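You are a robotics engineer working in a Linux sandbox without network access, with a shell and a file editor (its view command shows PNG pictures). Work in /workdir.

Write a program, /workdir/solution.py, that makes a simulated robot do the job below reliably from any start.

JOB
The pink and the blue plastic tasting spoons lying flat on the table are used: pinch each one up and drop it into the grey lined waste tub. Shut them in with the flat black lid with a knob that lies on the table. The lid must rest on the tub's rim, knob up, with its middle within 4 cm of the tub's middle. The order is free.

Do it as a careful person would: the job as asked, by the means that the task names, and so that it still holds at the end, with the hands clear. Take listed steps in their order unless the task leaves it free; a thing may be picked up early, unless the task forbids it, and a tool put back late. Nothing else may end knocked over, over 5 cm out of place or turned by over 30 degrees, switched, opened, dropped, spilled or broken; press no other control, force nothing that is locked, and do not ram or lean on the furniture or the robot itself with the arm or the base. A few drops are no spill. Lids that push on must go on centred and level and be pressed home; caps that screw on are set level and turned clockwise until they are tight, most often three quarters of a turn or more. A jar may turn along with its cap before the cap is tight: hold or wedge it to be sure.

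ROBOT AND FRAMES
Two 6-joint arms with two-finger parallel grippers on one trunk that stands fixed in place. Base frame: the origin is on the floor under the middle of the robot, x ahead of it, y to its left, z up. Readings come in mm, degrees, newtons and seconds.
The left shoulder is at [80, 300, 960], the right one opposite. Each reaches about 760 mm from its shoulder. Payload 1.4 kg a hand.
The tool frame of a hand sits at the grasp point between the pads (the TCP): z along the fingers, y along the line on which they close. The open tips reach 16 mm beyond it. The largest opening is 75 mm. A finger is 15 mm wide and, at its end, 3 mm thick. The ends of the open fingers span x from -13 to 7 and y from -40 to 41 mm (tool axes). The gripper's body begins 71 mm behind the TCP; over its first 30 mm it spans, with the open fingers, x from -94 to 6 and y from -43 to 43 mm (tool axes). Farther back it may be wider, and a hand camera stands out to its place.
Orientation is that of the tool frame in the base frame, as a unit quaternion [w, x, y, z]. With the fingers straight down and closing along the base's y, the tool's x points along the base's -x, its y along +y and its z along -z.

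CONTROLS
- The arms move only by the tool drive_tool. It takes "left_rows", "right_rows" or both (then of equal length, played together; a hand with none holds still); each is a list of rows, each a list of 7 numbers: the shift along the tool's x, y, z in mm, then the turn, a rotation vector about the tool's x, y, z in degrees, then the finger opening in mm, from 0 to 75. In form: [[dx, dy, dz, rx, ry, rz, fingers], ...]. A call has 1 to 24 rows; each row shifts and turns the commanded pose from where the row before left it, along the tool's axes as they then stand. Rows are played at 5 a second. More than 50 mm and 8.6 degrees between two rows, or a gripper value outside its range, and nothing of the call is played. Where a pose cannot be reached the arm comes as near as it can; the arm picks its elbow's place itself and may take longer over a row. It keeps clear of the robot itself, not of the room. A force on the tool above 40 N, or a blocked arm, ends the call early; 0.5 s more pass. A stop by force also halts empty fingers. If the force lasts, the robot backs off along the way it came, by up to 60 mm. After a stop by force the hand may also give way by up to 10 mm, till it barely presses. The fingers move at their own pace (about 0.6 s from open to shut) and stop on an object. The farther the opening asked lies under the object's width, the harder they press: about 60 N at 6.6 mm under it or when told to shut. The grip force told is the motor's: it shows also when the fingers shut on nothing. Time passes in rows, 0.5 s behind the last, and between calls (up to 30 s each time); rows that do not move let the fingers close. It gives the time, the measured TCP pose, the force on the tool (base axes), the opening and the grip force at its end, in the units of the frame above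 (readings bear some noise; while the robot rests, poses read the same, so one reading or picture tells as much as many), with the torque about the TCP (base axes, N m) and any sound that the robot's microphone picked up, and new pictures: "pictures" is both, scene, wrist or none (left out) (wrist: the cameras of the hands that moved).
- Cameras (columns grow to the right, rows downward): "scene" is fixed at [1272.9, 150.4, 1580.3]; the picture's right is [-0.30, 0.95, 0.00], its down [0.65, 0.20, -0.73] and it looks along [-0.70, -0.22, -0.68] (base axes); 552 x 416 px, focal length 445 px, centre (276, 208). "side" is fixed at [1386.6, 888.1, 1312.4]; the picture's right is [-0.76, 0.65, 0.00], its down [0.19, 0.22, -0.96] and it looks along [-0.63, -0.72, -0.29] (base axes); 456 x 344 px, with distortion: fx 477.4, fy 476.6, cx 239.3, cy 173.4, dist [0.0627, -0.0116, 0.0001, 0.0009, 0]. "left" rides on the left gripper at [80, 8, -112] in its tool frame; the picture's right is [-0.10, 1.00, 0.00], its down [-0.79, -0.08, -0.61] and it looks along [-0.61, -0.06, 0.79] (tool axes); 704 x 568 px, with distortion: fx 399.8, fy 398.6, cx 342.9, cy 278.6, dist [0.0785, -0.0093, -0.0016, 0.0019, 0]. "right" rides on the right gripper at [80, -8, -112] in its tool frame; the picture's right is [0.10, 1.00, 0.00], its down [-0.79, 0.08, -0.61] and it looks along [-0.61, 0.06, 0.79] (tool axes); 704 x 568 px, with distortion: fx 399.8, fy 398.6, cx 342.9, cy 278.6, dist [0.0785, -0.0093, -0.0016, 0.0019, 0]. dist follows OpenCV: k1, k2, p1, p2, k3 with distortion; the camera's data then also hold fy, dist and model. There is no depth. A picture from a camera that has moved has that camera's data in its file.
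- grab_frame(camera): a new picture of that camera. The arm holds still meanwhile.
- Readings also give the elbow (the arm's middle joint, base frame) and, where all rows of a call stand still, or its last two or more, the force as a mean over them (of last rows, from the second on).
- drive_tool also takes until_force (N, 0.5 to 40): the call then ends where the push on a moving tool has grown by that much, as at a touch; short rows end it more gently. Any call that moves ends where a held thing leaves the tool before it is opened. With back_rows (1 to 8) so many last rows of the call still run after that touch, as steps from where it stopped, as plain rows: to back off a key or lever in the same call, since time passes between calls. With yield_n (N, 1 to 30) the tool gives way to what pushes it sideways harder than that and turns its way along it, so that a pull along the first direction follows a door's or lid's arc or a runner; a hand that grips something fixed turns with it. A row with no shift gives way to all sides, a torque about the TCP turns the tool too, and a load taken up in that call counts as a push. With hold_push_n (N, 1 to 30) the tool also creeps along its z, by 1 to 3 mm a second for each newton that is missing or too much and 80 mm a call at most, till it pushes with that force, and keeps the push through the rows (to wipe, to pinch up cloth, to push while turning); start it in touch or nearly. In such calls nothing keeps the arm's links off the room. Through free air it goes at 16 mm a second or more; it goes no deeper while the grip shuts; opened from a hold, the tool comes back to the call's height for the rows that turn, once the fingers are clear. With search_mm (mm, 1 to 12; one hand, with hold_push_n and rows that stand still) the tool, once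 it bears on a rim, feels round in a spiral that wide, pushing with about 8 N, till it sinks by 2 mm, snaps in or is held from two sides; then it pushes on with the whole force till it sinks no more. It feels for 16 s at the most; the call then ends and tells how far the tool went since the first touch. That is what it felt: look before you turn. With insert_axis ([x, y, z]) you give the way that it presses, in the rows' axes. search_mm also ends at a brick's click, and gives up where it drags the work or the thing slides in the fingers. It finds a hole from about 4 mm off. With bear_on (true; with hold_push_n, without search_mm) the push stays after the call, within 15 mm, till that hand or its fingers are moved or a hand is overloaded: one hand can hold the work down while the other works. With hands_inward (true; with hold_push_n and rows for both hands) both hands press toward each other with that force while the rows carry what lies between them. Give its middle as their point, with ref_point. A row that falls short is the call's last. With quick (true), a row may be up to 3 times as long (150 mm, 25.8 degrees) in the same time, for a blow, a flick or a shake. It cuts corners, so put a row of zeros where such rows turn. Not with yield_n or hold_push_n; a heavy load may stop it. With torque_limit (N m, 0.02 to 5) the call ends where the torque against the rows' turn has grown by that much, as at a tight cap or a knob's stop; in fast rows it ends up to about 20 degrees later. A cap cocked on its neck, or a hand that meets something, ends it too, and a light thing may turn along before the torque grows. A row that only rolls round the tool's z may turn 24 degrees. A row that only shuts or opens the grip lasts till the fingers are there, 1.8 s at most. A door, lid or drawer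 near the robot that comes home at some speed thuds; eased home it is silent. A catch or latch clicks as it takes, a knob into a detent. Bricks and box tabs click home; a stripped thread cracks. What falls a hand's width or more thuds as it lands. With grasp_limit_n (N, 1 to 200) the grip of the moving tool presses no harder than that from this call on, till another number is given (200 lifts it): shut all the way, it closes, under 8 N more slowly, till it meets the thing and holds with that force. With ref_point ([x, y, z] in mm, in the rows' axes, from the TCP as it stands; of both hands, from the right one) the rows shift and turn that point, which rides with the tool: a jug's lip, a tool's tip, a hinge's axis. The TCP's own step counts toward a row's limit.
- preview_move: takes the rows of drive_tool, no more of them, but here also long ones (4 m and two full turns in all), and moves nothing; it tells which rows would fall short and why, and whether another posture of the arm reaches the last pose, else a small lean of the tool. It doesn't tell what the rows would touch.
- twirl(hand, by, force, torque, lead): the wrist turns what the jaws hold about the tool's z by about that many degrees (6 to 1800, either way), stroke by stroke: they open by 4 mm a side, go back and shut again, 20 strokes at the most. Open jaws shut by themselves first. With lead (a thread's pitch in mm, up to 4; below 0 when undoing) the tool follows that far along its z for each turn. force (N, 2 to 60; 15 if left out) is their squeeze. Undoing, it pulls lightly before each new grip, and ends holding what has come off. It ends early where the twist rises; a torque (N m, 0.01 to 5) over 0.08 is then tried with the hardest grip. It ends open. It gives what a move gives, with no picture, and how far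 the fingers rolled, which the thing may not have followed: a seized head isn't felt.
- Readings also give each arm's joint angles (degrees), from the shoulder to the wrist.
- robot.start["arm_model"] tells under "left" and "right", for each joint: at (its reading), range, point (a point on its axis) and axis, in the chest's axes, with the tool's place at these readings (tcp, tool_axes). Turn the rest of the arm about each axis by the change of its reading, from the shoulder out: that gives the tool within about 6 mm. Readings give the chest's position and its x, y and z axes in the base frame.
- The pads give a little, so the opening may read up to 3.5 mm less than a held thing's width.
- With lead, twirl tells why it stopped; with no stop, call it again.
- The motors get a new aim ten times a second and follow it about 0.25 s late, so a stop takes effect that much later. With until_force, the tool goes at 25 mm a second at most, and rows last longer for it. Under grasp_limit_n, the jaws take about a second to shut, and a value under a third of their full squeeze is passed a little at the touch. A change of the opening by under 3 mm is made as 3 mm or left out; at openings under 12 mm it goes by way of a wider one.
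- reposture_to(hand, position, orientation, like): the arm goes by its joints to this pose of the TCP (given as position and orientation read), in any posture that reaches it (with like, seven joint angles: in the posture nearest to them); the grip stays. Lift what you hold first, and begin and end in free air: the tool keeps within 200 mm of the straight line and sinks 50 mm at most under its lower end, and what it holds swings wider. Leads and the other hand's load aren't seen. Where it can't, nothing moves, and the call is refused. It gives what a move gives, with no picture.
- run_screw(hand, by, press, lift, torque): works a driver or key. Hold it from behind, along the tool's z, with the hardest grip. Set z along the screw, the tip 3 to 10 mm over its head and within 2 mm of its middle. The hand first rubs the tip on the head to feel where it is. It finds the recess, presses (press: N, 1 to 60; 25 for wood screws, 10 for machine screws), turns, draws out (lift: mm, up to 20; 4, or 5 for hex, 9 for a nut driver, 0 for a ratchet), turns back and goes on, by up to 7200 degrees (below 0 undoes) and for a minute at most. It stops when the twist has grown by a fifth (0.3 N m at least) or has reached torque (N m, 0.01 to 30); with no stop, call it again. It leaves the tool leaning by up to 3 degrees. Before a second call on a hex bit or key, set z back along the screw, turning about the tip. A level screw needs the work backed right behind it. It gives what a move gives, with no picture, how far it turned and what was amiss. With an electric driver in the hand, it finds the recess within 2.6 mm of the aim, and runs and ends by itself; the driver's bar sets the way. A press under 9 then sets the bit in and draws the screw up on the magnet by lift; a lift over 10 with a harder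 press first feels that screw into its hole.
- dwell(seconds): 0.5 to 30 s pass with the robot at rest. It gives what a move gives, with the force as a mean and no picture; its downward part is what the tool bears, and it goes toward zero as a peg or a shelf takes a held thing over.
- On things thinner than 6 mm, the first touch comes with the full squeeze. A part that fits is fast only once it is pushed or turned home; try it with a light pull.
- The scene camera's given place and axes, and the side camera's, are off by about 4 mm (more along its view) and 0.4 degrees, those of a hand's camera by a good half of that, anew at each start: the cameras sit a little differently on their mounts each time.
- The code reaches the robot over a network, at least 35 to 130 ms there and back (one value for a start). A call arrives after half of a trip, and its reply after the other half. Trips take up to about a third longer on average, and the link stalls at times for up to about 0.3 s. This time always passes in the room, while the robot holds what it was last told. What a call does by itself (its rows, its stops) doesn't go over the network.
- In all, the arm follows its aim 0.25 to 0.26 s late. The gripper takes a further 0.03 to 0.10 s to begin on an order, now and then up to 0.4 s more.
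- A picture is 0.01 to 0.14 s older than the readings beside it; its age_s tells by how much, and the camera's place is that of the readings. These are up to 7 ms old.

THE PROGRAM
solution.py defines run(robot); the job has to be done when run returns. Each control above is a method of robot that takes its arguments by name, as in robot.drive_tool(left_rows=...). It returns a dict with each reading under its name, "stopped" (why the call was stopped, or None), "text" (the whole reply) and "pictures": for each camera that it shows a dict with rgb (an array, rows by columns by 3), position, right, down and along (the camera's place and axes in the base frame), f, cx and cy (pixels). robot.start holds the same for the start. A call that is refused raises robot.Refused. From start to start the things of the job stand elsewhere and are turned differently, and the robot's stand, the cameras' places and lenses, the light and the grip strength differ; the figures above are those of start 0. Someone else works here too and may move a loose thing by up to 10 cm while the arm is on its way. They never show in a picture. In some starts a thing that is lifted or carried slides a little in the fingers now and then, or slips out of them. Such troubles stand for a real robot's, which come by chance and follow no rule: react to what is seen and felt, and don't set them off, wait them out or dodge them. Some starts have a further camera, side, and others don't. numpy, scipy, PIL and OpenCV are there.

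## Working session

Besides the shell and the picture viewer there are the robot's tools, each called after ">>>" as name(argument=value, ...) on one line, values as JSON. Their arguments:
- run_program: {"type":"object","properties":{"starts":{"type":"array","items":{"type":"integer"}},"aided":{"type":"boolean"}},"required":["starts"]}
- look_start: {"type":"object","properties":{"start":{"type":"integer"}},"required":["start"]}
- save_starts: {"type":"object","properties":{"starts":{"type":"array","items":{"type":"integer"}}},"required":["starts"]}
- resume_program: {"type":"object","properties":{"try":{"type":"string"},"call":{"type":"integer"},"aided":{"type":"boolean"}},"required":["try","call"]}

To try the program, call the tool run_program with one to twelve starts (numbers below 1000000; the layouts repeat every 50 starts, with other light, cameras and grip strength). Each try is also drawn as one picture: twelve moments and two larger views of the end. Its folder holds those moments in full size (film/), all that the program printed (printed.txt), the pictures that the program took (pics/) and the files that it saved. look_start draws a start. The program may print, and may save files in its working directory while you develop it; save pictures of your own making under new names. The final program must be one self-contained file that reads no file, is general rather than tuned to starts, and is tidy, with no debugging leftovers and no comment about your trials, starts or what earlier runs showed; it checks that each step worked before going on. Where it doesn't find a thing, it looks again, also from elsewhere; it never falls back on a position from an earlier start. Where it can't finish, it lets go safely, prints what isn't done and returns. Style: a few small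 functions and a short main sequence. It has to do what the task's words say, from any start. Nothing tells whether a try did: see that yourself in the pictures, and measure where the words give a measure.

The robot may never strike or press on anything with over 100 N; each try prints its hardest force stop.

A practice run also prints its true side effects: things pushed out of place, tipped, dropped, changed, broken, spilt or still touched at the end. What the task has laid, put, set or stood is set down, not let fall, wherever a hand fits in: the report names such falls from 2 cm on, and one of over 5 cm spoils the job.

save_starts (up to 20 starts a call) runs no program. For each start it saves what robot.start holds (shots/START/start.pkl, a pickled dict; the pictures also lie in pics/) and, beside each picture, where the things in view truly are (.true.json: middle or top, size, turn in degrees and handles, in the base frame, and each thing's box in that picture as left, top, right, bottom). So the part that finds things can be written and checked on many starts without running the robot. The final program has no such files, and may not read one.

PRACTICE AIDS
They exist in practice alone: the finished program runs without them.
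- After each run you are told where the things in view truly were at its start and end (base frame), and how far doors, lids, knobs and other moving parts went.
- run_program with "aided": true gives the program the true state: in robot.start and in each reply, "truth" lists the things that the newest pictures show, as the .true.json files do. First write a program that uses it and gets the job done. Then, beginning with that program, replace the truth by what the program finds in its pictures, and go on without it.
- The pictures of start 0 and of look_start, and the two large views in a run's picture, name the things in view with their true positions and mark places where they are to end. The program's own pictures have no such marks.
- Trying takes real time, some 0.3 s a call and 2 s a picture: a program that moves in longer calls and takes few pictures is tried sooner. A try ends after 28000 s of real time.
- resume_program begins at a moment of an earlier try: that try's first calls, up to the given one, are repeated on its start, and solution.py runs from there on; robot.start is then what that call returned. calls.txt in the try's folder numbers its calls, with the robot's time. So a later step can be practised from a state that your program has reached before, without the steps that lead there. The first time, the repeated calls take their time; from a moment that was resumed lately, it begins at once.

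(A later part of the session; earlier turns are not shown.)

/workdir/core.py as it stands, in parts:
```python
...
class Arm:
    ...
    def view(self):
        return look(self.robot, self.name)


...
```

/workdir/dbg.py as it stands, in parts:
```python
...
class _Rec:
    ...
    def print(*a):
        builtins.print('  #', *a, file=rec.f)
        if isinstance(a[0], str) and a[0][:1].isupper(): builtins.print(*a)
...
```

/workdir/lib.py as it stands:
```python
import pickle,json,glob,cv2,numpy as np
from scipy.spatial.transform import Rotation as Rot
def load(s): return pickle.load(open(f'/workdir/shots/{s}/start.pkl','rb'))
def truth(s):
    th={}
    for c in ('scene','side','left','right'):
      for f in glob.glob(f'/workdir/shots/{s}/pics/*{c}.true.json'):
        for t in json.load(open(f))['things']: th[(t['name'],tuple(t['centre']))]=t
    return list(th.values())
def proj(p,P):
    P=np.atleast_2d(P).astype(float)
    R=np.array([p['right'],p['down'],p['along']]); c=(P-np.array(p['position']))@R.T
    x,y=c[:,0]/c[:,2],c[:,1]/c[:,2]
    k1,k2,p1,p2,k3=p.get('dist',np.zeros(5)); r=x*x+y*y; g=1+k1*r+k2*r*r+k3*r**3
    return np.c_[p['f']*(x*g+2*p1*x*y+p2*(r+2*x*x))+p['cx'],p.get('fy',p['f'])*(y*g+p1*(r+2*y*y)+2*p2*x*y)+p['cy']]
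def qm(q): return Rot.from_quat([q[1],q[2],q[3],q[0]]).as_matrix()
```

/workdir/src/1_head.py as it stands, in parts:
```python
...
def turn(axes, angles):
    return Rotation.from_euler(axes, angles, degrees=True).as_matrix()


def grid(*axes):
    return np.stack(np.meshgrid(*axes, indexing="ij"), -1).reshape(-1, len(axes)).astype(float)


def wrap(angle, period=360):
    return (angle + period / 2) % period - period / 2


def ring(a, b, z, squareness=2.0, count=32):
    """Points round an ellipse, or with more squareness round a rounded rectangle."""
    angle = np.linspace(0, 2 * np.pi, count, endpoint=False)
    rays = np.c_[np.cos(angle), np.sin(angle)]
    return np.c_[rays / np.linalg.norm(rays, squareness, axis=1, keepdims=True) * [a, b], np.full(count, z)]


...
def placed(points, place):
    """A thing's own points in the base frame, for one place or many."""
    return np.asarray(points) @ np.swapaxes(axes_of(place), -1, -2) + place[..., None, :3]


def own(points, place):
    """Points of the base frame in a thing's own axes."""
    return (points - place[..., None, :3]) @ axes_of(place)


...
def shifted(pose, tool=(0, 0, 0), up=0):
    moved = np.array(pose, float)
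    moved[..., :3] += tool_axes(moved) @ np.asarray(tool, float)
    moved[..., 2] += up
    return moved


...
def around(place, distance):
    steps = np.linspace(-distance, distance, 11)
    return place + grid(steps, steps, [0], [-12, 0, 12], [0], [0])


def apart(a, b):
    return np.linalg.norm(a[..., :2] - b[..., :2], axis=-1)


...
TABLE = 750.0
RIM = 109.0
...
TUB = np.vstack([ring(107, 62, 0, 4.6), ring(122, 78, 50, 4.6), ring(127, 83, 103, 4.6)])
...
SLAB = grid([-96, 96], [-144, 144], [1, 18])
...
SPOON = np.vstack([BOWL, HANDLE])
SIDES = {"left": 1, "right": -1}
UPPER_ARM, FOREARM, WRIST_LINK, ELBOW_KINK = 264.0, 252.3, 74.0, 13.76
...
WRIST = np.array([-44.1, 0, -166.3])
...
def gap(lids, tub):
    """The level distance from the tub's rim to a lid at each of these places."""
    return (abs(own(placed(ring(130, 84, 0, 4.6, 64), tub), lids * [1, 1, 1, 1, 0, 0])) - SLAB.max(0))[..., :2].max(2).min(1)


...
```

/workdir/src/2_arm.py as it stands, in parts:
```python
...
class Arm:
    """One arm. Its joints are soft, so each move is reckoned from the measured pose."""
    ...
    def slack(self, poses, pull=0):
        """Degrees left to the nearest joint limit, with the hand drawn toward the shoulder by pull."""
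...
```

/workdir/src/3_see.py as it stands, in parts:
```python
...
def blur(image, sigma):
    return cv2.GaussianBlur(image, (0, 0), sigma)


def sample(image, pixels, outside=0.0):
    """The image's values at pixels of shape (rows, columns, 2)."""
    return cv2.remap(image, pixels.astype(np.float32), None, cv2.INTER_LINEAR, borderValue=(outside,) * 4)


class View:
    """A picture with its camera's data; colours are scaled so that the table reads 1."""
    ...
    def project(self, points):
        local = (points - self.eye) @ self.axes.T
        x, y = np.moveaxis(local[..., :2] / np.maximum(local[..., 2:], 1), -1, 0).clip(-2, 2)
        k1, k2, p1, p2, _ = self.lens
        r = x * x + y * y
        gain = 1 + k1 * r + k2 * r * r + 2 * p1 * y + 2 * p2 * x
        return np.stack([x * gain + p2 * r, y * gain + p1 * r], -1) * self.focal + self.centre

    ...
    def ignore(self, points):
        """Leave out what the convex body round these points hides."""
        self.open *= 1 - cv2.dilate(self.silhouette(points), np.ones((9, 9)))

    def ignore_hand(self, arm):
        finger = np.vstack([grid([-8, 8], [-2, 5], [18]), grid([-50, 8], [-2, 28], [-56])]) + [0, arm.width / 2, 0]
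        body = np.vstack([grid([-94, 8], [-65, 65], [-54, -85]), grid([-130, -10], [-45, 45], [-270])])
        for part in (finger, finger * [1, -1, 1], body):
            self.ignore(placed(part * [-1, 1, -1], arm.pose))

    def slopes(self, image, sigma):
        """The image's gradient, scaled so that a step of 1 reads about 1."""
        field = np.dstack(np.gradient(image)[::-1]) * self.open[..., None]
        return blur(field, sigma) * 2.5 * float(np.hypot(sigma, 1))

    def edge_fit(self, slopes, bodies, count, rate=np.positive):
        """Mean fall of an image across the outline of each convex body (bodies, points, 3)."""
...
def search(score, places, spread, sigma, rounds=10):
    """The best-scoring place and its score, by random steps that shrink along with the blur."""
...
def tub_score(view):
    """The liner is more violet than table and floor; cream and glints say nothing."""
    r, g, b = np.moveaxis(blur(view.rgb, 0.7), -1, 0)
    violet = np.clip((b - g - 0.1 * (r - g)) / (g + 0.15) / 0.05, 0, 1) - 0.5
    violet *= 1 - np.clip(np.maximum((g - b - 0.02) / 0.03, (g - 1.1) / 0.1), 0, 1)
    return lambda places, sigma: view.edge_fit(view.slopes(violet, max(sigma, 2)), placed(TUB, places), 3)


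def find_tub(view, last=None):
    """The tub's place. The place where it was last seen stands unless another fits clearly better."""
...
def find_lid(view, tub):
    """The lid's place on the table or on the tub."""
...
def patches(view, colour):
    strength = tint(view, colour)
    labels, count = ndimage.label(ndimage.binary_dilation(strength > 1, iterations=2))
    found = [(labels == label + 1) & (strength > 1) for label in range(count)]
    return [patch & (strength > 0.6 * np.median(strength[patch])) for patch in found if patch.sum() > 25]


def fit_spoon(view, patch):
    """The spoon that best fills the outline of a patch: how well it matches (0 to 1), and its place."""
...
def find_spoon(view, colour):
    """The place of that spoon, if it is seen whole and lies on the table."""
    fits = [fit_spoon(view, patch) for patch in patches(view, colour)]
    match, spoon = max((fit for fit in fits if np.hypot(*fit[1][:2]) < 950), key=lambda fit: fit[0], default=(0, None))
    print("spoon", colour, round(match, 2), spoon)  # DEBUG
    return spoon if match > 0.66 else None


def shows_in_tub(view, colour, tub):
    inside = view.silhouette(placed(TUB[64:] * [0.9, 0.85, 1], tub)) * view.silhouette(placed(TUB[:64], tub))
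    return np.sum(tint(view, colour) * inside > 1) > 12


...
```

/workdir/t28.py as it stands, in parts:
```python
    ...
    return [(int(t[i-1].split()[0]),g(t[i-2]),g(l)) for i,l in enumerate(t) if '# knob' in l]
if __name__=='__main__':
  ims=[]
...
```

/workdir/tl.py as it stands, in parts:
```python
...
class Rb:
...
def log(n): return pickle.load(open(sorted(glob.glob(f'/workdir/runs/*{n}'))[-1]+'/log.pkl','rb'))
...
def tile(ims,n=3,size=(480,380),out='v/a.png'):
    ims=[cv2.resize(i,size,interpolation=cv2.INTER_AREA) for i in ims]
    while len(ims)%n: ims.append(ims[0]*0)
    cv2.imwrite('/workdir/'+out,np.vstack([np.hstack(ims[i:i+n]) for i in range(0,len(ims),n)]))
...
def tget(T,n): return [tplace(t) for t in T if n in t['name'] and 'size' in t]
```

View /workdir/v/a.png

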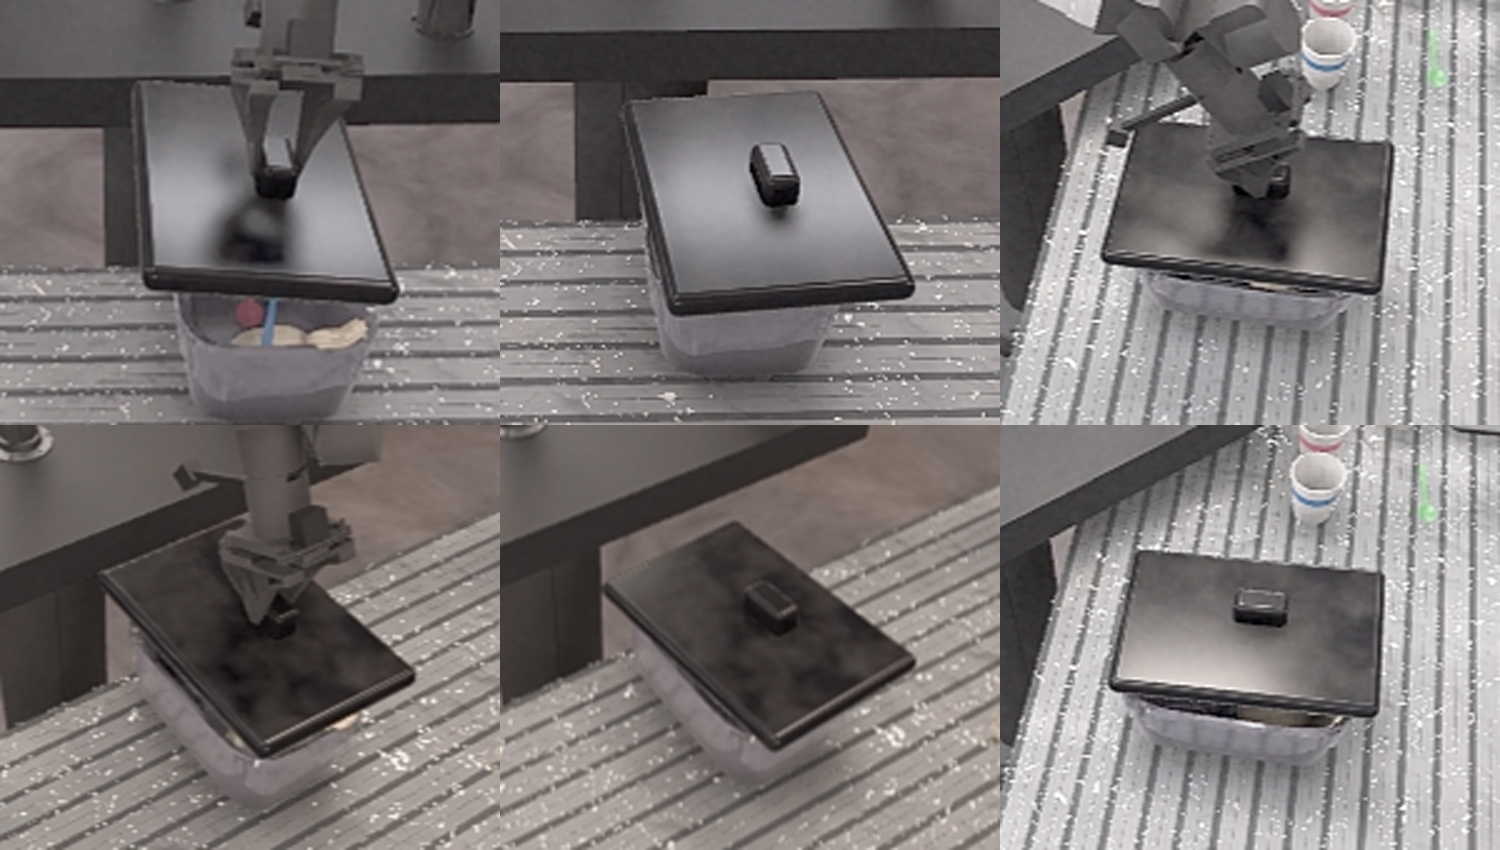

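>>> save_starts(starts=[50,51,52,53,54,55,56,57,58,59,60,61,62,63,64,65,66,67,68,69])

```text
shots/50: start.pkl, pics/000_scene.true.json, pics/000_right.true.json, pics/000_left.true.json, pics/000_side.true.json
shots/51: start.pkl, pics/000_scene.true.json, pics/000_right.true.json, pics/000_left.true.json, pics/000_side.true.json
shots/52: start.pkl, pics/000_scene.true.json, pics/000_right.true.json, pics/000_left.true.json, pics/000_side.true.json
shots/53: start.pkl, pics/000_scene.true.json, pics/000_right.true.json, pics/000_left.true.json, pics/000_side.true.json
shots/54: start.pkl, pics/000_scene.true.json, pics/000_right.true.json, pics/000_left.true.json, pics/000_side.true.json
shots/55: start.pkl, pics/000_scene.true.json, pics/000_right.true.json, pics/000_left.true.json, pics/000_side.true.json
shots/56: start.pkl, pics/000_scene.true.json, pics/000_right.true.json, pics/000_left.true.json, pics/000_side.true.json
shots/57: start.pkl, pics/000_scene.true.json, pics/000_right.true.json, pics/000_left.true.json, pics/000_side.true.json
shots/58: start.pkl, pics/000_scene.true.json, pics/000_right.true.json, pics/000_left.true.json, pics/000_side.true.json
shots/59: start.pkl, pics/000_scene.true.json, pics/000_right.true.json, pics/000_left.true.json, pics/000_side.true.json
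shots/60: start.pkl, pics/000_scene.true.json, pics/000_right.true.json, pics/000_left.true.json, pics/000_side.true.json
shots/61: start.pkl, pics/000_scene.true.json, pics/000_right.true.json, pics/000_left.true.json, pics/000_side.true.json
shots/62: start.pkl, pics/000_scene.true.json, pics/000_right.true.json, pics/000_left.true.json, pics/000_side.true.json
shots/63: start.pkl, pics/000_scene.true.json, pics/000_right.true.json, pics/000_left.true.json, pics/000_side.true.json
shots/64: start.pkl, pics/000_scene.true.json, pics/000_right.true.json, pics/000_left.true.json, pics/000_side.true.json
shots/65: start.pkl, pics/000_scene.true.json, pics/000_right.true.json, pics/000_left.true.json, pics/000_side.true.json
shots/66: start.pkl, pics/000_scene.true.json, pics/000_right.true.json, pics/000_left.true.json, pics/000_side.true.json
shots/67: start.pkl, pics/000_scene.true.json, pics/000_right.true.json, pics/000_left.true.json, pics/000_side.true.json
shots/68: start.pkl, pics/000_scene.true.json, pics/000_right.true.json, pics/000_left.true.json, pics/000_side.true.json
shots/69: start.pkl, pics/000_scene.true.json, pics/000_right.true.json, pics/000_left.true.json, pics/000_side.true.json
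```

>>> save_starts(starts=[70,71,72,73,74,75,76,77,78,79,101,102,103,105,108,110,116,119,122,126])

```text
shots/70: start.pkl, pics/000_scene.true.json, pics/000_right.true.json, pics/000_left.true.json, pics/000_side.true.json
shots/71: start.pkl, pics/000_scene.true.json, pics/000_right.true.json, pics/000_left.true.json, pics/000_side.true.json
shots/72: start.pkl, pics/000_scene.true.json, pics/000_right.true.json, pics/000_left.true.json, pics/000_side.true.json
shots/73: start.pkl, pics/000_scene.true.json, pics/000_right.true.json, pics/000_left.true.json, pics/000_side.true.json
shots/74: start.pkl, pics/000_scene.true.json, pics/000_right.true.json, pics/000_left.true.json, pics/000_side.true.json
shots/75: start.pkl, pics/000_scene.true.json, pics/000_right.true.json, pics/000_left.true.json, pics/000_side.true.json
shots/76: start.pkl, pics/000_scene.true.json, pics/000_right.true.json, pics/000_left.true.json, pics/000_side.true.json
shots/77: start.pkl, pics/000_scene.true.json, pics/000_right.true.json, pics/000_left.true.json, pics/000_side.true.json
shots/78: start.pkl, pics/000_scene.true.json, pics/000_right.true.json, pics/000_left.true.json, pics/000_side.true.json
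shots/79: start.pkl, pics/000_scene.true.json, pics/000_right.true.json, pics/000_left.true.json, pics/000_side.true.json
shots/101: start.pkl, pics/000_scene.true.json, pics/000_right.true.json, pics/000_left.true.json, pics/000_side.true.json
shots/102: start.pkl, pics/000_scene.true.json, pics/000_right.true.json, pics/000_left.true.json, pics/000_side.true.json
shots/103: start.pkl, pics/000_scene.true.json, pics/000_right.true.json, pics/000_left.true.json, pics/000_side.true.json
shots/105: start.pkl, pics/000_scene.true.json, pics/000_right.true.json, pics/000_left.true.json, pics/000_side.true.json
shots/108: start.pkl, pics/000_scene.true.json, pics/000_right.true.json, pics/000_left.true.json, pics/000_side.true.json
shots/110: start.pkl, pics/000_scene.true.json, pics/000_right.true.json, pics/000_left.true.json, pics/000_side.true.json
shots/116: start.pkl, pics/000_scene.true.json, pics/000_right.true.json, pics/000_left.true.json, pics/000_side.true.json
shots/119: start.pkl, pics/000_scene.true.json, pics/000_right.true.json, pics/000_left.true.json, pics/000_side.true.json
shots/122: start.pkl, pics/000_scene.true.json, pics/000_right.true.json, pics/000_left.true.json, pics/000_side.true.json
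shots/126: start.pkl, pics/000_scene.true.json, pics/000_right.true.json, pics/000_left.true.json, pics/000_side.true.json
```

```bash
cd /workdir && cat > ds.py <<'E'
from tl import *
def build():
    D=[]
    for p in sorted(glob.glob('shots/*'),key=lambda p:int(p[6:])):
        s=int(p[6:]);T=truth(s);D.append((f's{s}',{'pictures':{'scene':load(s)['pictures']['scene']}},tget(T,'lid')[0],tget(T,'tub')[0],None))
    for p in sorted(glob.glob('runs/*/log.pkl')):
        L=pickle.load(open(p,'rb'));seen=set();tub=None;last=None
        for i,(n,k,r) in enumerate(L):
            if 'left_position' in r: last={k:v for k,v in r.items() if k.startswith(('left_','right_'))}
            if n!='grab_frame' or k['camera']!='scene' or not r.get('truth'): continue
            tub=(tget(r['truth'],'tub') or [tub])[0];l=[t for t in r['truth'] if 'hopper lid' in t['name'] and 'size' in t]
            if not l or tub is None: continue
            l=l[0];lid=np.r_[l['centre'][:2],l['centre'][2]-24,l['yaw'],0,0]
            near=[h for h in SIDES if apart(np.array(last[h+'_position']),lid)<150]
            key=(*(lid[:4]//8),bool(near))
            if key in seen or (not seen and not near): seen.add(key);continue
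            seen.add(key);D.append((f'{p[5:-8]}:{i}',{'pictures':r['pictures']},lid,tub,(near[0],last) if near else None))
    pickle.dump(D,open('ds.pkl','wb'));print(len(D))
if __name__=='__main__': build()
E
python3 ds.py; cat > t30.py <<'E'
from tl import *
import multiprocessing as mp
print_=print
D=pickle.load(open('ds.pkl','rb'))
PLAIN=np.vstack([ring(55,80,18,4,16),ring(75,118,18,6,24)]);MID=grid([-12,0,12],[-25,0,25],[20,45])
def parts(view):
    grey=view.rgb.mean(2);dark = -np.log(grey.clip(0, 0.8) + 0.15);shade=np.log(grey+.1)
    detail=np.tanh(blur(abs(blur(shade,.7)-blur(shade,1.5)),1.5)/.05)
    def f(places,sigma):
        return np.stack([view.edge_fit(view.slopes(dark, sigma), placed(SLAB, places), 6, lambda f: np.tanh(1.5 * f)),
          sample(detail,view.project(placed(MID,places))).mean(1),sample(detail*view.open,view.project(placed(PLAIN,places))).mean(1)],1)
    return f
def job(d):
    name,r,lid,tub,near=d;v=View(Rb(r),'scene')
    if near: v.ignore_hand(Arm(Rb(near[1]),near[0]))
    f=parts(v);W=np.array([1,.3,-.8])
    on_table = grid(range(300, 920, 25), range(-520, 400, 25), [TABLE], range(0, 180, 12), [0], [0])
    on_tub = grid(range(-108, 109, 18), range(-108, 109, 18), [RIM], range(0, 180, 10), [0], [0]) + tub
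    fam=[(on_table,lambda l:gap(l,tub)>-35),(on_tub,lambda l:(abs(own(l[:, :3], tub)) < [135, 90, np.inf]).all(1))]
    if near: fam=[(around(lid,110),lambda l:True)]
    ok=lambda l:(apart(l,lid)<40)&(abs(wrap(l[:,3]-lid[3],180))<15)&(abs(l[:,2]-lid[2])<30)
    sp=[12,12,0,6,0,0]
    t,ts=search(lambda l,s:f(l,s)@W,around(lid,30),sp,5)
    b,bs=max((search(lambda l,s:np.where(p(l)&~ok(l),f(l,s)@W,-1),g,sp,5) for g,p in fam),key=lambda x:x[1])
    return name,'T' if lid[2]<760 else 'U',bool(near),ts,bs,f(t[None],.8)[0],f(b[None],.8)[0],apart(t,lid),b[:3]
if __name__=='__main__':
    cv2.setNumThreads(1);R=mp.Pool(2).map(job,D)
    for r in sorted(R,key=lambda r:r[3]-r[4])[:14]: print(r[0],r[1],r[2],f'{r[3]:.2f} {r[4]:.2f}',r[5]*100,r[6]*100,round(r[7]),r[8].round())
    for k in (('T',False),('T',True),('U',False),('U',True)):
        S=[r for r in R if r[1:3]==k];print(k,len(S),'true',np.percentile([r[3]*100 for r in S],[0,50]),'false',np.percentile([r[4]*100 for r in S],[50,100]),np.mean([r[5] for r in S],0)*100,np.mean([r[6] for r in S],0)*100,'err',np.percentile([r[7] for r in S],[50,100]))
E
time python3 t30.py
```

```text
Traceback (most recent call last):
  File "/workdir/ds.py", line 19, in <module>
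    if __name__=='__main__': build()
                             ~~~~~^^
  File "/workdir/ds.py", line 8, in build
    for i,(n,k,r) in enumerate(L):
          ^^^^^^^
ValueError: too many values to unpack (expected 3)
Traceback (most recent call last):
  File "/workdir/t30.py", line 4, in <module>
    D=pickle.load(open('ds.pkl','rb'))
                  ~~~~^^^^^^^^^^^^^^^
FileNotFoundError: [Errno 2] No such file or directory: 'ds.pkl'

real	0m0.504s
user	0m0.661s
sys	0m0.044s
```

```bash
cd /workdir && sed -i "s/for i,(n,k,r) in enumerate(L):/for i,(n,k,r) in enumerate(L if isinstance(L,list) and len(L[0])==3 else []):/" ds.py && python3 ds.py && time python3 t30.py
```

```text
166
010_start3:115 U False 0.44 0.41 [36.4 72.6 17.6] [50.6 53.4 32.1] 18 [325.  15. 859.]
010_start3:107 U True 0.39 0.35 [30.8 78.1 19.2] [17.5 63.3  2.5] 21 [221.  93. 910.]
010_start3:119 U True 0.42 0.35 [37.  73.1 21.2] [43.6 55.1 32. ] 18 [324.  15. 860.]
009_start10:260 U True 0.40 0.32 [48.  62.7 33.5] [12.6 79.7  5.8] 12 [332. -74. 862.]
s54 T False 0.50 0.41 [80.3 85.2 69.7] [70.5 88.5 70.4] 31 [ 683. -200.  750.]
010_start2:224 U True 0.54 0.43 [48.7 75.4 22.1] [38.5 65.3 18.4] 7 [374.  19. 901.]
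008_start10:181 T True 0.32 0.22 [40.9 76.5 39.4] [19.4 70.3 23.3] 5 [ 327. -224.  750.]
010_start3:141 U True 0.50 0.38 [45.4 66.9 19.3] [46.2 39.8 25.4] 18 [ 328. -117.  860.]
005_start21:20 T True 0.54 0.39 [45.1 77.9 18.1] [23.8 79.5 11. ] 10 [ 614. -303.  750.]
007_start21:55 T True 0.47 0.31 [45.7 71.3 25.3] [32.2 60.4 24.1] 14 [ 632. -282.  750.]
010_start11:136 U True 0.43 0.27 [42.7 65.5 23.8] [13.1 86.7 14.9] 17 [394.  62. 861.]
008_start10:165 U True 0.54 0.37 [40.3 83.2 14.4] [22.1 79.8 11.3] 9 [440. -14. 869.]
006_start4:34 T True 0.60 0.42 [60.  60.5 22.7] [21.4 78.8  3.4] 7 [ 568. -276.  750.]
s18 T False 0.42 0.25 [49.2 64.8 32.7] [32.7 58.2 31.8] 20 [312.  50. 859.]
('T', False) 77 true [39.9 65.4] false [24.2 43.4] [67.9 65.6 27.3] [34.  60.2 34.7] err [ 7.5 30.5]
('T', True) 38 true [32.3 58.3] false [29.6 56.1] [57.6 66.8 24.4] [28.  67.1 21.9] err [ 9.3 16.2]
('U', False) 20 true [38.2 51.8] false [23.4 41. ] [56.7 68.3 26.5] [35.3 48.9 31.1] err [ 9.5 17.9]
('U', True) 31 true [38.9 60.6] false [34.5 43.4] [51.5 75.4 19.6] [26.3 70.6 16.7] err [10.2 21. ]
real	1m34.781s
user	2m38.642s
sys	0m12.615s
```

```bash
cd /workdir && python3 - <<'E'
s=open('ds.py').read()
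s=s.replace("tub=None;last=None","tub=None;last=None;first=None").replace("            near=[h","            if first is None: first=({'pictures':r['pictures']},lid)\n            near=[h").replace("if near else None))","if near else None,first))").replace("tget(T,'tub')[0],None))","tget(T,'tub')[0],None,None))")
s=s.replace("glob.glob('runs/*/log.pkl')","[g for g in glob.glob('runs/*/log.pkl') if g[5:8]>='008']")
open('ds.py','w').write(s)
s=open('t30.py').read()
s=s.replace("name,r,lid,tub,near=d;v=View(Rb(r),'scene')","""name,r,lid,tub,near,first=d;v=View(Rb(r),'scene')
    if first:
        b=View(Rb(first[0]),'scene');b.ignore(placed(SLAB*1.1,first[1]))
        ch=(blur(abs(blur(np.log((v.rgb+.1)/(b.rgb+.1)),1)).max(2),1)>.12)|(b.open==0)
        v.open*=ndimage.binary_dilation(ch,iterations=2)
        if name in SHOW: cv2.imwrite(f'v/m{SHOW.index(name)}.png',(r['pictures']['scene']['rgb'][...,::-1]*np.where(v.open[...,None],1,[.5,.5,1])).astype(np.uint8))""")
s=s.replace("def parts","SHOW=['010_start3:115','010_start2:224','009_start0:135','010_start6:125']\nU=float(sys.argv[1]);W=np.array(eval(sys.argv[2]))\ndef parts").replace(";W=np.array([1,.3,-.8])","").replace("np.tanh(1.5 * f)","np.tanh(1.5 * np.maximum(f,-U*f))").replace("[:14]","[:7]")
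open('t30.py','w').write(s)
E
python3 ds.py; python3 t30.py 0 1,0,0;  python3 t30.py 0.6 1,0,0; python3 -c "
from tl import *
tile([cv2.imread(f'v/m{i}.png') for i in range(4)],2,(552,416))"
```

```text
138
008_start10:181 T True 0.42 0.40 [41.7 76.6 38. ] [39.7 42.7 44.6] 4 [ 460. -227.  750.]
s54 T False 0.80 0.73 [80.3 85.1 69.7] [72.8 88.6 70.4] 30 [ 683. -200.  750.]
s51 T False 0.55 0.46 [54.5 65.7 28.8] [45.7 40.9 37.3] 8 [346.  -0. 859.]
010_start3:107 U True 0.36 0.26 [35.7 75.8 19.5] [26.4  7.9 24.6] 20 [409. -14. 910.]
s8 T False 0.54 0.44 [54.1 66.3 14.5] [44.  22.4 43. ] 6 [ 734. -207.  750.]
009_start10:205 U True 0.51 0.40 [50.8 80.7 16.7] [39.5 42.9 25.2] 9 [545.  20. 860.]
009_start0:168 U False 0.53 0.41 [53.1 64.1 30.5] [41.4 53.1 27.1] 4 [510.  -3. 859.]
('T', False) 77 true [49.2 69.2] false [40.8 72.8] [68.5 65.  27.6] [41.6 40.8 42.6] err [ 7.6 30.4]
('T', True) 18 true [41.7 58.7] false [38.3 44.1] [59.6 65.  25.5] [37.3 45.4 37.5] err [ 7.9 16.7]
('U', False) 18 true [48.8 57.9] false [39. 46.] [58.9 67.  26.6] [38.3 37.3 32.4] err [ 8.6 18.8]
('U', True) 25 true [35.7 52. ] false [30.5 39.6] [52.7 74.5 19.9] [31.6 45.8 28.1] err [ 9.1 20.2]
008_start10:181 T True 0.42 0.44 [41.9 76.7 37.9] [44.3 42.4 44.8] 3 [ 460. -228.  750.]
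s54 T False 0.80 0.74 [80.3 85.1 69.7] [74.3 88.6 70.4] 30 [ 683. -200.  750.]
009_start10:252 U False 0.53 0.45 [53.3 63.9 31.2] [45.3 41.2 33.7] 11 [528. -19. 859.]
008_start10:176 T False 0.53 0.44 [52.5 74.7 42.2] [44.4 39.7 55.9] 4 [ 460. -228.  750.]
s51 T False 0.55 0.46 [55.  65.8 28.8] [46.3 41.  37.4] 8 [346.  -0. 859.]
009_start10:309 U False 0.49 0.40 [49.2 64.3 30.6] [39.7 42.2 35.3] 10 [518.  -4. 859.]
009_start10:267 U False 0.54 0.44 [53.9 64.5 30.2] [44.4 40.3 35.8] 10 [528. -20. 859.]
('T', False) 77 true [50.1 69.4] false [43.6 74.3] [69.  65.  27.6] [43.5 41.1 44. ] err [ 7.8 30.4]
('T', True) 18 true [41.9 59.6] false [39.  45.5] [60.1 65.7 25.7] [38.5 44.2 37.8] err [ 8.1 17.1]
('U', False) 18 true [49.2 59.3] false [41.6 46.9] [60.1 67.3 26.3] [40.3 40.7 31.4] err [ 8.8 18.5]
('U', True) 25 true [43.3 54.8] false [32.4 39.9] [54.  74.7 19.4] [32.9 45.7 28.5] err [ 9.2 20.1]
```

View /workdir/v/a.png

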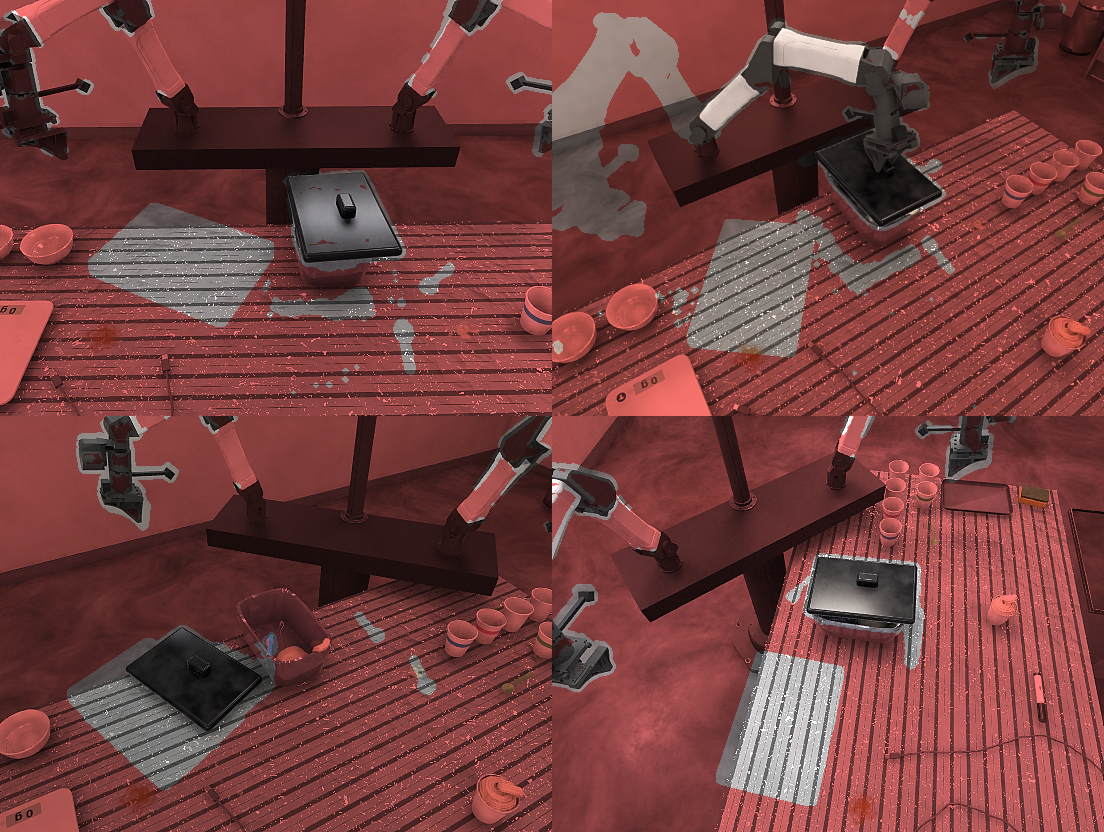

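```bash
cd /workdir && python3 t30.py 0.4 1,.25,-.5; cat > t31.py <<'E'
from tl import *
import tl,multiprocessing as mp
tl.print=lambda *a:None
def job(s):
    d=load(s);T=truth(s);v=View(Rb(d),'scene');tub=find_tub(v);t=tget(T,'tub')[0]
    if tub is None: return f'{s} NO TUB',99
    lid=find_lid(v,tub);l=tget(T,'lid')[0];e=(tub-t)[:2];bad=max(np.linalg.norm((lid-l)[:2]-e),3*abs(wrap(lid[3]-l[3])),3*abs(wrap(tub[3]-t[3],180)),np.linalg.norm(e)/2)
    o=f'{s} tub {e.round()} {wrap(tub[3]-t[3],180):.0f} {tub_score(v)(tub[None],0)[0]:.2f} lid {(lid-l)[:2].round()} {wrap(lid[3]-l[3]):.0f}'
    for c in ('pink','blue'):
        f=find_spoon(v,c)
        if f is None: o+=f' {c} -';bad=max(bad,15);continue
        t=min(tget(T,'spoon'),key=lambda t:apart(t,f));o+=f' {c} {(f-t)[:2].round()} {wrap(f[3]-t[3]):.0f}';bad=max(bad,np.linalg.norm((f-t)[:2]-e),3*abs(wrap(f[3]-t[3])))
        if shows_in_tub(v,c,tub): o+=' INTUB';bad=99
    return o+(' noside' if 'side' not in d['pictures'] else ''),bad
cv2.setNumThreads(1)
for o,b in mp.Pool(2).map(job,sorted(int(p[6:]) for p in glob.glob('shots/*'))):
    if b>=13: print(o)
E
python3 t31.py
```

```text
s54 T False 0.67 0.61 [80.3 85.1 69.7] [73.7 88.6 70.4] 30 [ 683. -200.  750.]
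008_start10:181 T True 0.42 0.32 [41.7 76.5 37.6] [22.6 73.1 18.3] 4 [ 332. -226.  750.]
009_start0:168 U False 0.55 0.41 [54.  63.8 29.9] [41.2 53.6 26.4] 4 [510.  -4. 859.]
009_start10:309 U False 0.50 0.33 [49.  64.2 30.6] [38.9 41.9 33.3] 10 [516.  -3. 859.]
010_start11:131 U False 0.56 0.38 [55.  56.3 25.3] [19.5 74.4  0.2] 13 [270. 255. 750.]
009_start10:260 U True 0.48 0.29 [48.7 62.7 33.5] [ 7.6 84.2  0.1] 12 [ 321. -129.  862.]
s51 T False 0.57 0.38 [54.9 65.9 28.7] [46.  41.  37.4] 8 [346.  -0. 859.]
('T', False) 77 true [50.  71.4] false [34.8 60.6] [68.7 65.6 27.4] [38.1 60.6 35.3] err [ 7.5 30.3]
('T', True) 18 true [42.  65.7] false [35.4 45.4] [59.8 65.9 25.5] [33.5 61.1 27.4] err [ 8.1 17. ]
('U', False) 18 true [49.8 62.6] false [39.1 49.4] [59.5 67.5 25.9] [34.7 54.6 20.1] err [ 8.5 18.1]
('U', True) 25 true [47.6 63. ] false [36.7 43.7] [53.4 75.3 19.1] [26.1 72.4 15. ] err [ 8.6 20.2]
6 tub [ 3. -3.] 1 0.64 lid [1. 1.] 0 pink [ 3. -4.] 1 blue -
8 tub [ 7. -8.] 0 0.61 lid [ 5. -3.] -0 pink [ 10. -12.] 2 blue -
23 tub [-1. -3.] 1 0.66 lid [-4.  1.] 0 pink [-4.  1.] 1 blue -
27 tub [15. -2.] 1 0.68 lid [12.  6.] -0 pink [15. -1.] 3 blue -
28 tub [8. 0.] -1 0.71 lid [4. 3.] 1 pink [6. 3.] 1 blue -
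54 tub [17. 27.] 1 0.76 lid [12. 27.] -0 pink [20. 29.] 2 blue [15. 23.] 3
55 tub [-5.  0.] -1 0.62 lid [-6. -1.] 0 pink - blue [-5. -0.] 0
56 tub [-2. 10.] -2 0.64 lid [-4.  5.] -0 pink [-5.  8.] -0 blue -
58 tub [-6.  6.] 1 0.57 lid [-5.  1.] -0 pink - blue [1. 9.] 0
62 tub [1. 4.] -5 0.67 lid [-5.  4.] -0 pink [-10.  10.] -2 blue -
64 tub [7. 2.] -1 0.75 lid [-1.  2.] -1 pink - blue [5. 5.] -1
78 tub [6. 2.] 6 0.36 lid [ 7. -0.] 1 pink [5. 2.] -0 blue [4. 2.] 0
108 tub [-1.  3.] 1 0.65 lid [-0.  4.] 0 pink [-1.  3.] 2 blue -
119 tub [-1.  5.] -1 0.58 lid [-7.  5.] -1 pink [-9.  7.] 1 blue [-13.  14.] -2
126 tub [-10.   5.] 0 0.58 lid [-12.   4.] 1 pink - blue [-14.   6.] -1
```

```bash
cd /workdir && cat > t32.py <<'E'
from tl import *
ims=[]
for s in map(int,sys.argv[1:]):
    d=load(s);T=truth(s);v=View(Rb(d),'scene');im=d['pictures']['scene']['rgb'][...,::-1].copy();t=tget(T,'tub')[0];c=v.project(t[None,:3])[0]
    print(s,[[(round(fit_spoon(v,p)[0],2).item(),p.sum().item()) for p in patches(v,c_)] for c_ in ('pink','blue')])
    ims.append(cv2.resize(cv2.getRectSubPix(im,(250,160),(float(c[0]+50),float(c[1]-10))),(500,320),interpolation=cv2.INTER_CUBIC))
tile(ims,3,(500,320))
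E
python3 t32.py 78 58 126 55 64 62
```

```text
78 [[(0.32, 149), (0.85, 268)], [(0.54, 95), (0.19, 294), (0.78, 241)]]
58 [[(0.51, 186), (0.11, 97)], [(0.12, 30), (0.85, 244)]]
126 [[(0.14, 31), (0.34, 65)], [(0.11, 33), (0.82, 115)]]
55 [[(0.27, 85)], [(0.89, 169)]]
64 [[(0.1, 66), (0.54, 149)], [(0.82, 153), (0.09, 62)]]
62 [[(0.87, 126)], [(0.16, 63), (0.27, 52)]]
```

View /workdir/v/a.png

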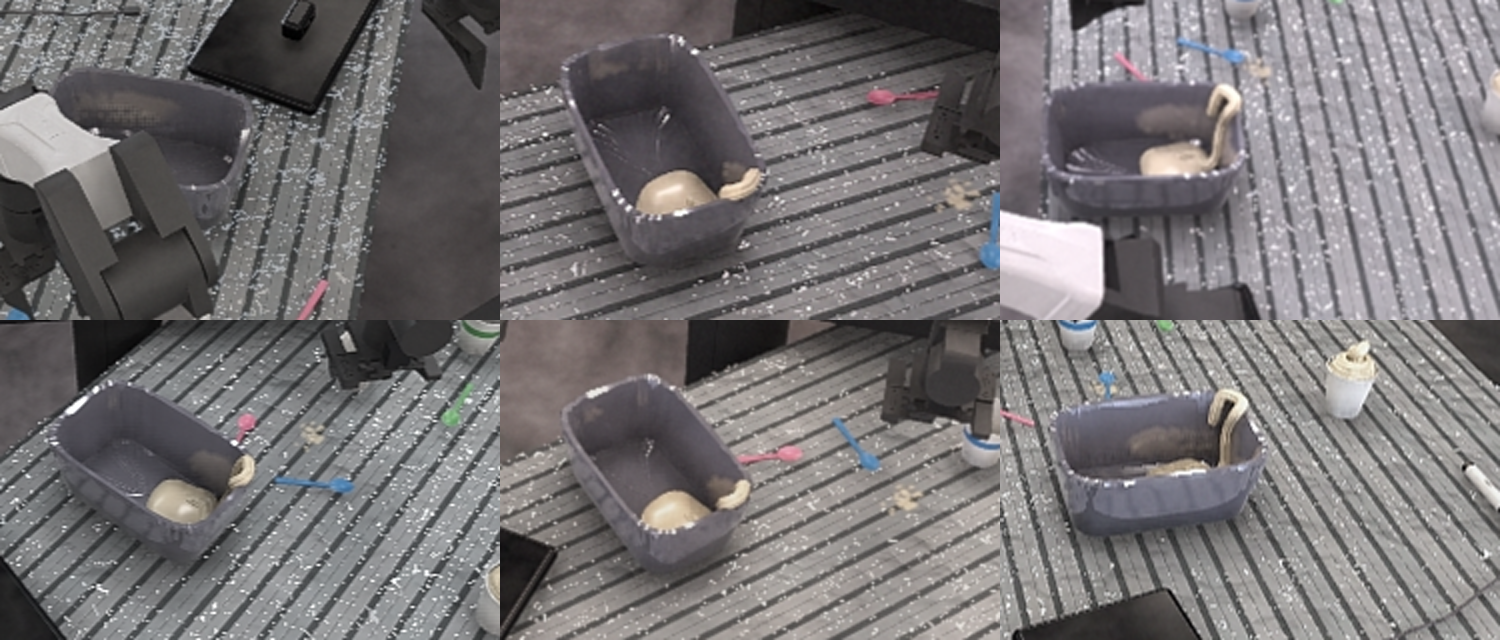

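```bash
cd /workdir && cat > t33.py <<'E'
from tl import *
R=[]
for s in sorted(int(p[6:]) for p in glob.glob('shots/*')):
    d=load(s);o=[]
    for c in ('scene','side'):
        if c in d['pictures']:
            e=np.array(d['pictures'][c]['position'])-[500,0,750];o+=[np.degrees(np.arctan2(e[1],e[0])),np.degrees(np.arcsin(e[2]/np.linalg.norm(e))),np.linalg.norm(e),d['pictures'][c]['f'],d['pictures'][c]['rgb'].shape[1]]
        else: o+=[np.nan]*5
    R.append([s]+o)
R=np.array(R);print(np.nanpercentile(R[:,1:],[0,10,50,90,100],0).round());print('noside',R[np.isnan(R[:,-1]),0])
print(R[abs(R[:,1])>58].round().astype(int)[:,[0,1,2,3,6,7]].tolist())
S=R[np.argsort(R[:,1])][[0,1,2,-3,-2,-1],0].astype(int)
tile([cv2.putText(load(s)['pictures']['scene']['rgb'][...,::-1].copy(),str(s),(5,25),0,.8,(0,255,255),2) for s in S],3,(460,345))
E
python3 t33.py 2>&1 | grep -v -i "warn\|print"
```

```text
[[-123.   34.  986.  376.  552. -115.   19.  908.  349.  456.]
 [ -59.   42. 1031.  393.  552.  -28.   21.  959.  368.  456.]
 [  -7.   50. 1108.  466.  552.   19.   28. 1070.  427.  456.]
 [  42.   58. 1460.  572.  552.   55.   33. 1687.  477.  456.]
 [ 146.   63. 2323.  572.  552.  116.   37. 1824.  477.  456.]]
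noside []
[[13, -69, 55, 1237, 0, 28], [24, -62, 53, 1185, 55, 30], [25, -103, 58, 1200, -7, 20], [54, 71, 34, 2323, 46, 30], [61, 70, 53, 1032, -30, 31], [66, -66, 45, 1131, 17, 20], [67, -123, 58, 1189, 29, 30], [75, -107, 55, 1192, 17, 19], [78, 146, 53, 1454, 31, 30], [79, -58, 47, 1055, 15, 25], [126, -96, 56, 1115, 7, 31]]
```

View /workdir/v/a.png

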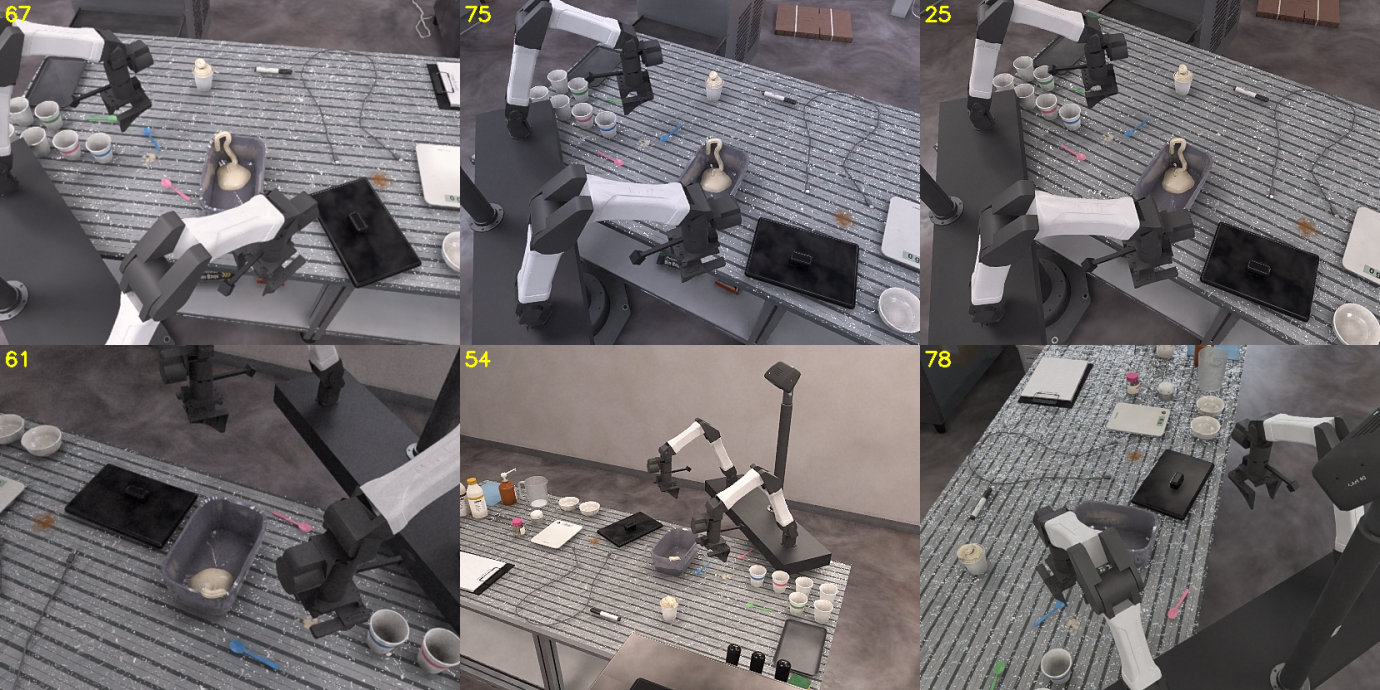

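```bash
cd /workdir && cat > t34.py <<'E'
from tl import *
S=sorted(int(p[6:]) for p in glob.glob('shots/*'));C={}
for s in S:
    T=truth(s);tub=tget(T,'tub')[0];sp=[t for t in tget(T,'spoon') if t[1]<420]
    C[s]=(np.array(load(s)['pictures']['scene']['position']),{'lid':placed(SLAB,tget(T,'lid')[0]),'tub':placed(SLAB,tub+[0,0,RIM,90,0,0]),'spoon':np.vstack([placed(SPOON[::8],t) for t in sp])})
def body(arm,b,r,lean=10):
    yaw=b*SIDES[arm.name];p=np.r_[arm.base[:2]+r*turn('Z',yaw)[:2,0],960,yaw,0,lean];w=shifted(p,WRIST)[:3];w2=shifted(p,WRIST-[0,0,74])[:3]
    out=np.hypot(*(w2-arm.base)[:2])-20;span=w2[2]-960+1j*out;bend=np.arccos((abs(span)**2-UPPER_ARM**2-FOREARM**2)/(2*UPPER_ARM*FOREARM));sh=np.angle(span/(UPPER_ARM+FOREARM*np.exp(1j*bend)))
    e=arm.base+np.r_[(20+264*np.sin(sh))*turn('Z',yaw)[:2,0],264*np.cos(sh)]
    J=[arm.base,e,w2,w,shifted(p,(0,0,-50))[:3]];return np.vstack([np.linspace(a,b,6) for a,b in zip(J,J[1:])]),arm.slack(p[None])[0]
d=load(0)
for h in SIDES:
  arm=Arm(Rb(d),h)
  for b,r in ((46,360),(46,250),(70,360),(70,250),(90,360),(90,250),(100,300)):
    B,sl=body(arm,b,r);o=[]
    for s,(eye,th) in C.items():
        for n,P in th.items():
            u=(P-eye)/np.linalg.norm(P-eye,axis=1)[:,None];dist=np.linalg.norm(np.cross((B-eye)[:,None],u[None]),axis=2).min()
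            if dist<70:o.append(f'{s}{n[0]}')
    print(h,b,r,round(sl),*o)
E
python3 t34.py
```

```text
left 46 360 19 78s
left 46 250 22 78s
left 70 360 19 78s
left 70 250 22 78s
left 90 360 19
left 90 250 20 78s
left 100 300 10
right 46 360 19
right 46 250 22
right 70 360 19
right 70 250 22
right 90 360 19
right 90 250 20
right 100 300 10
```

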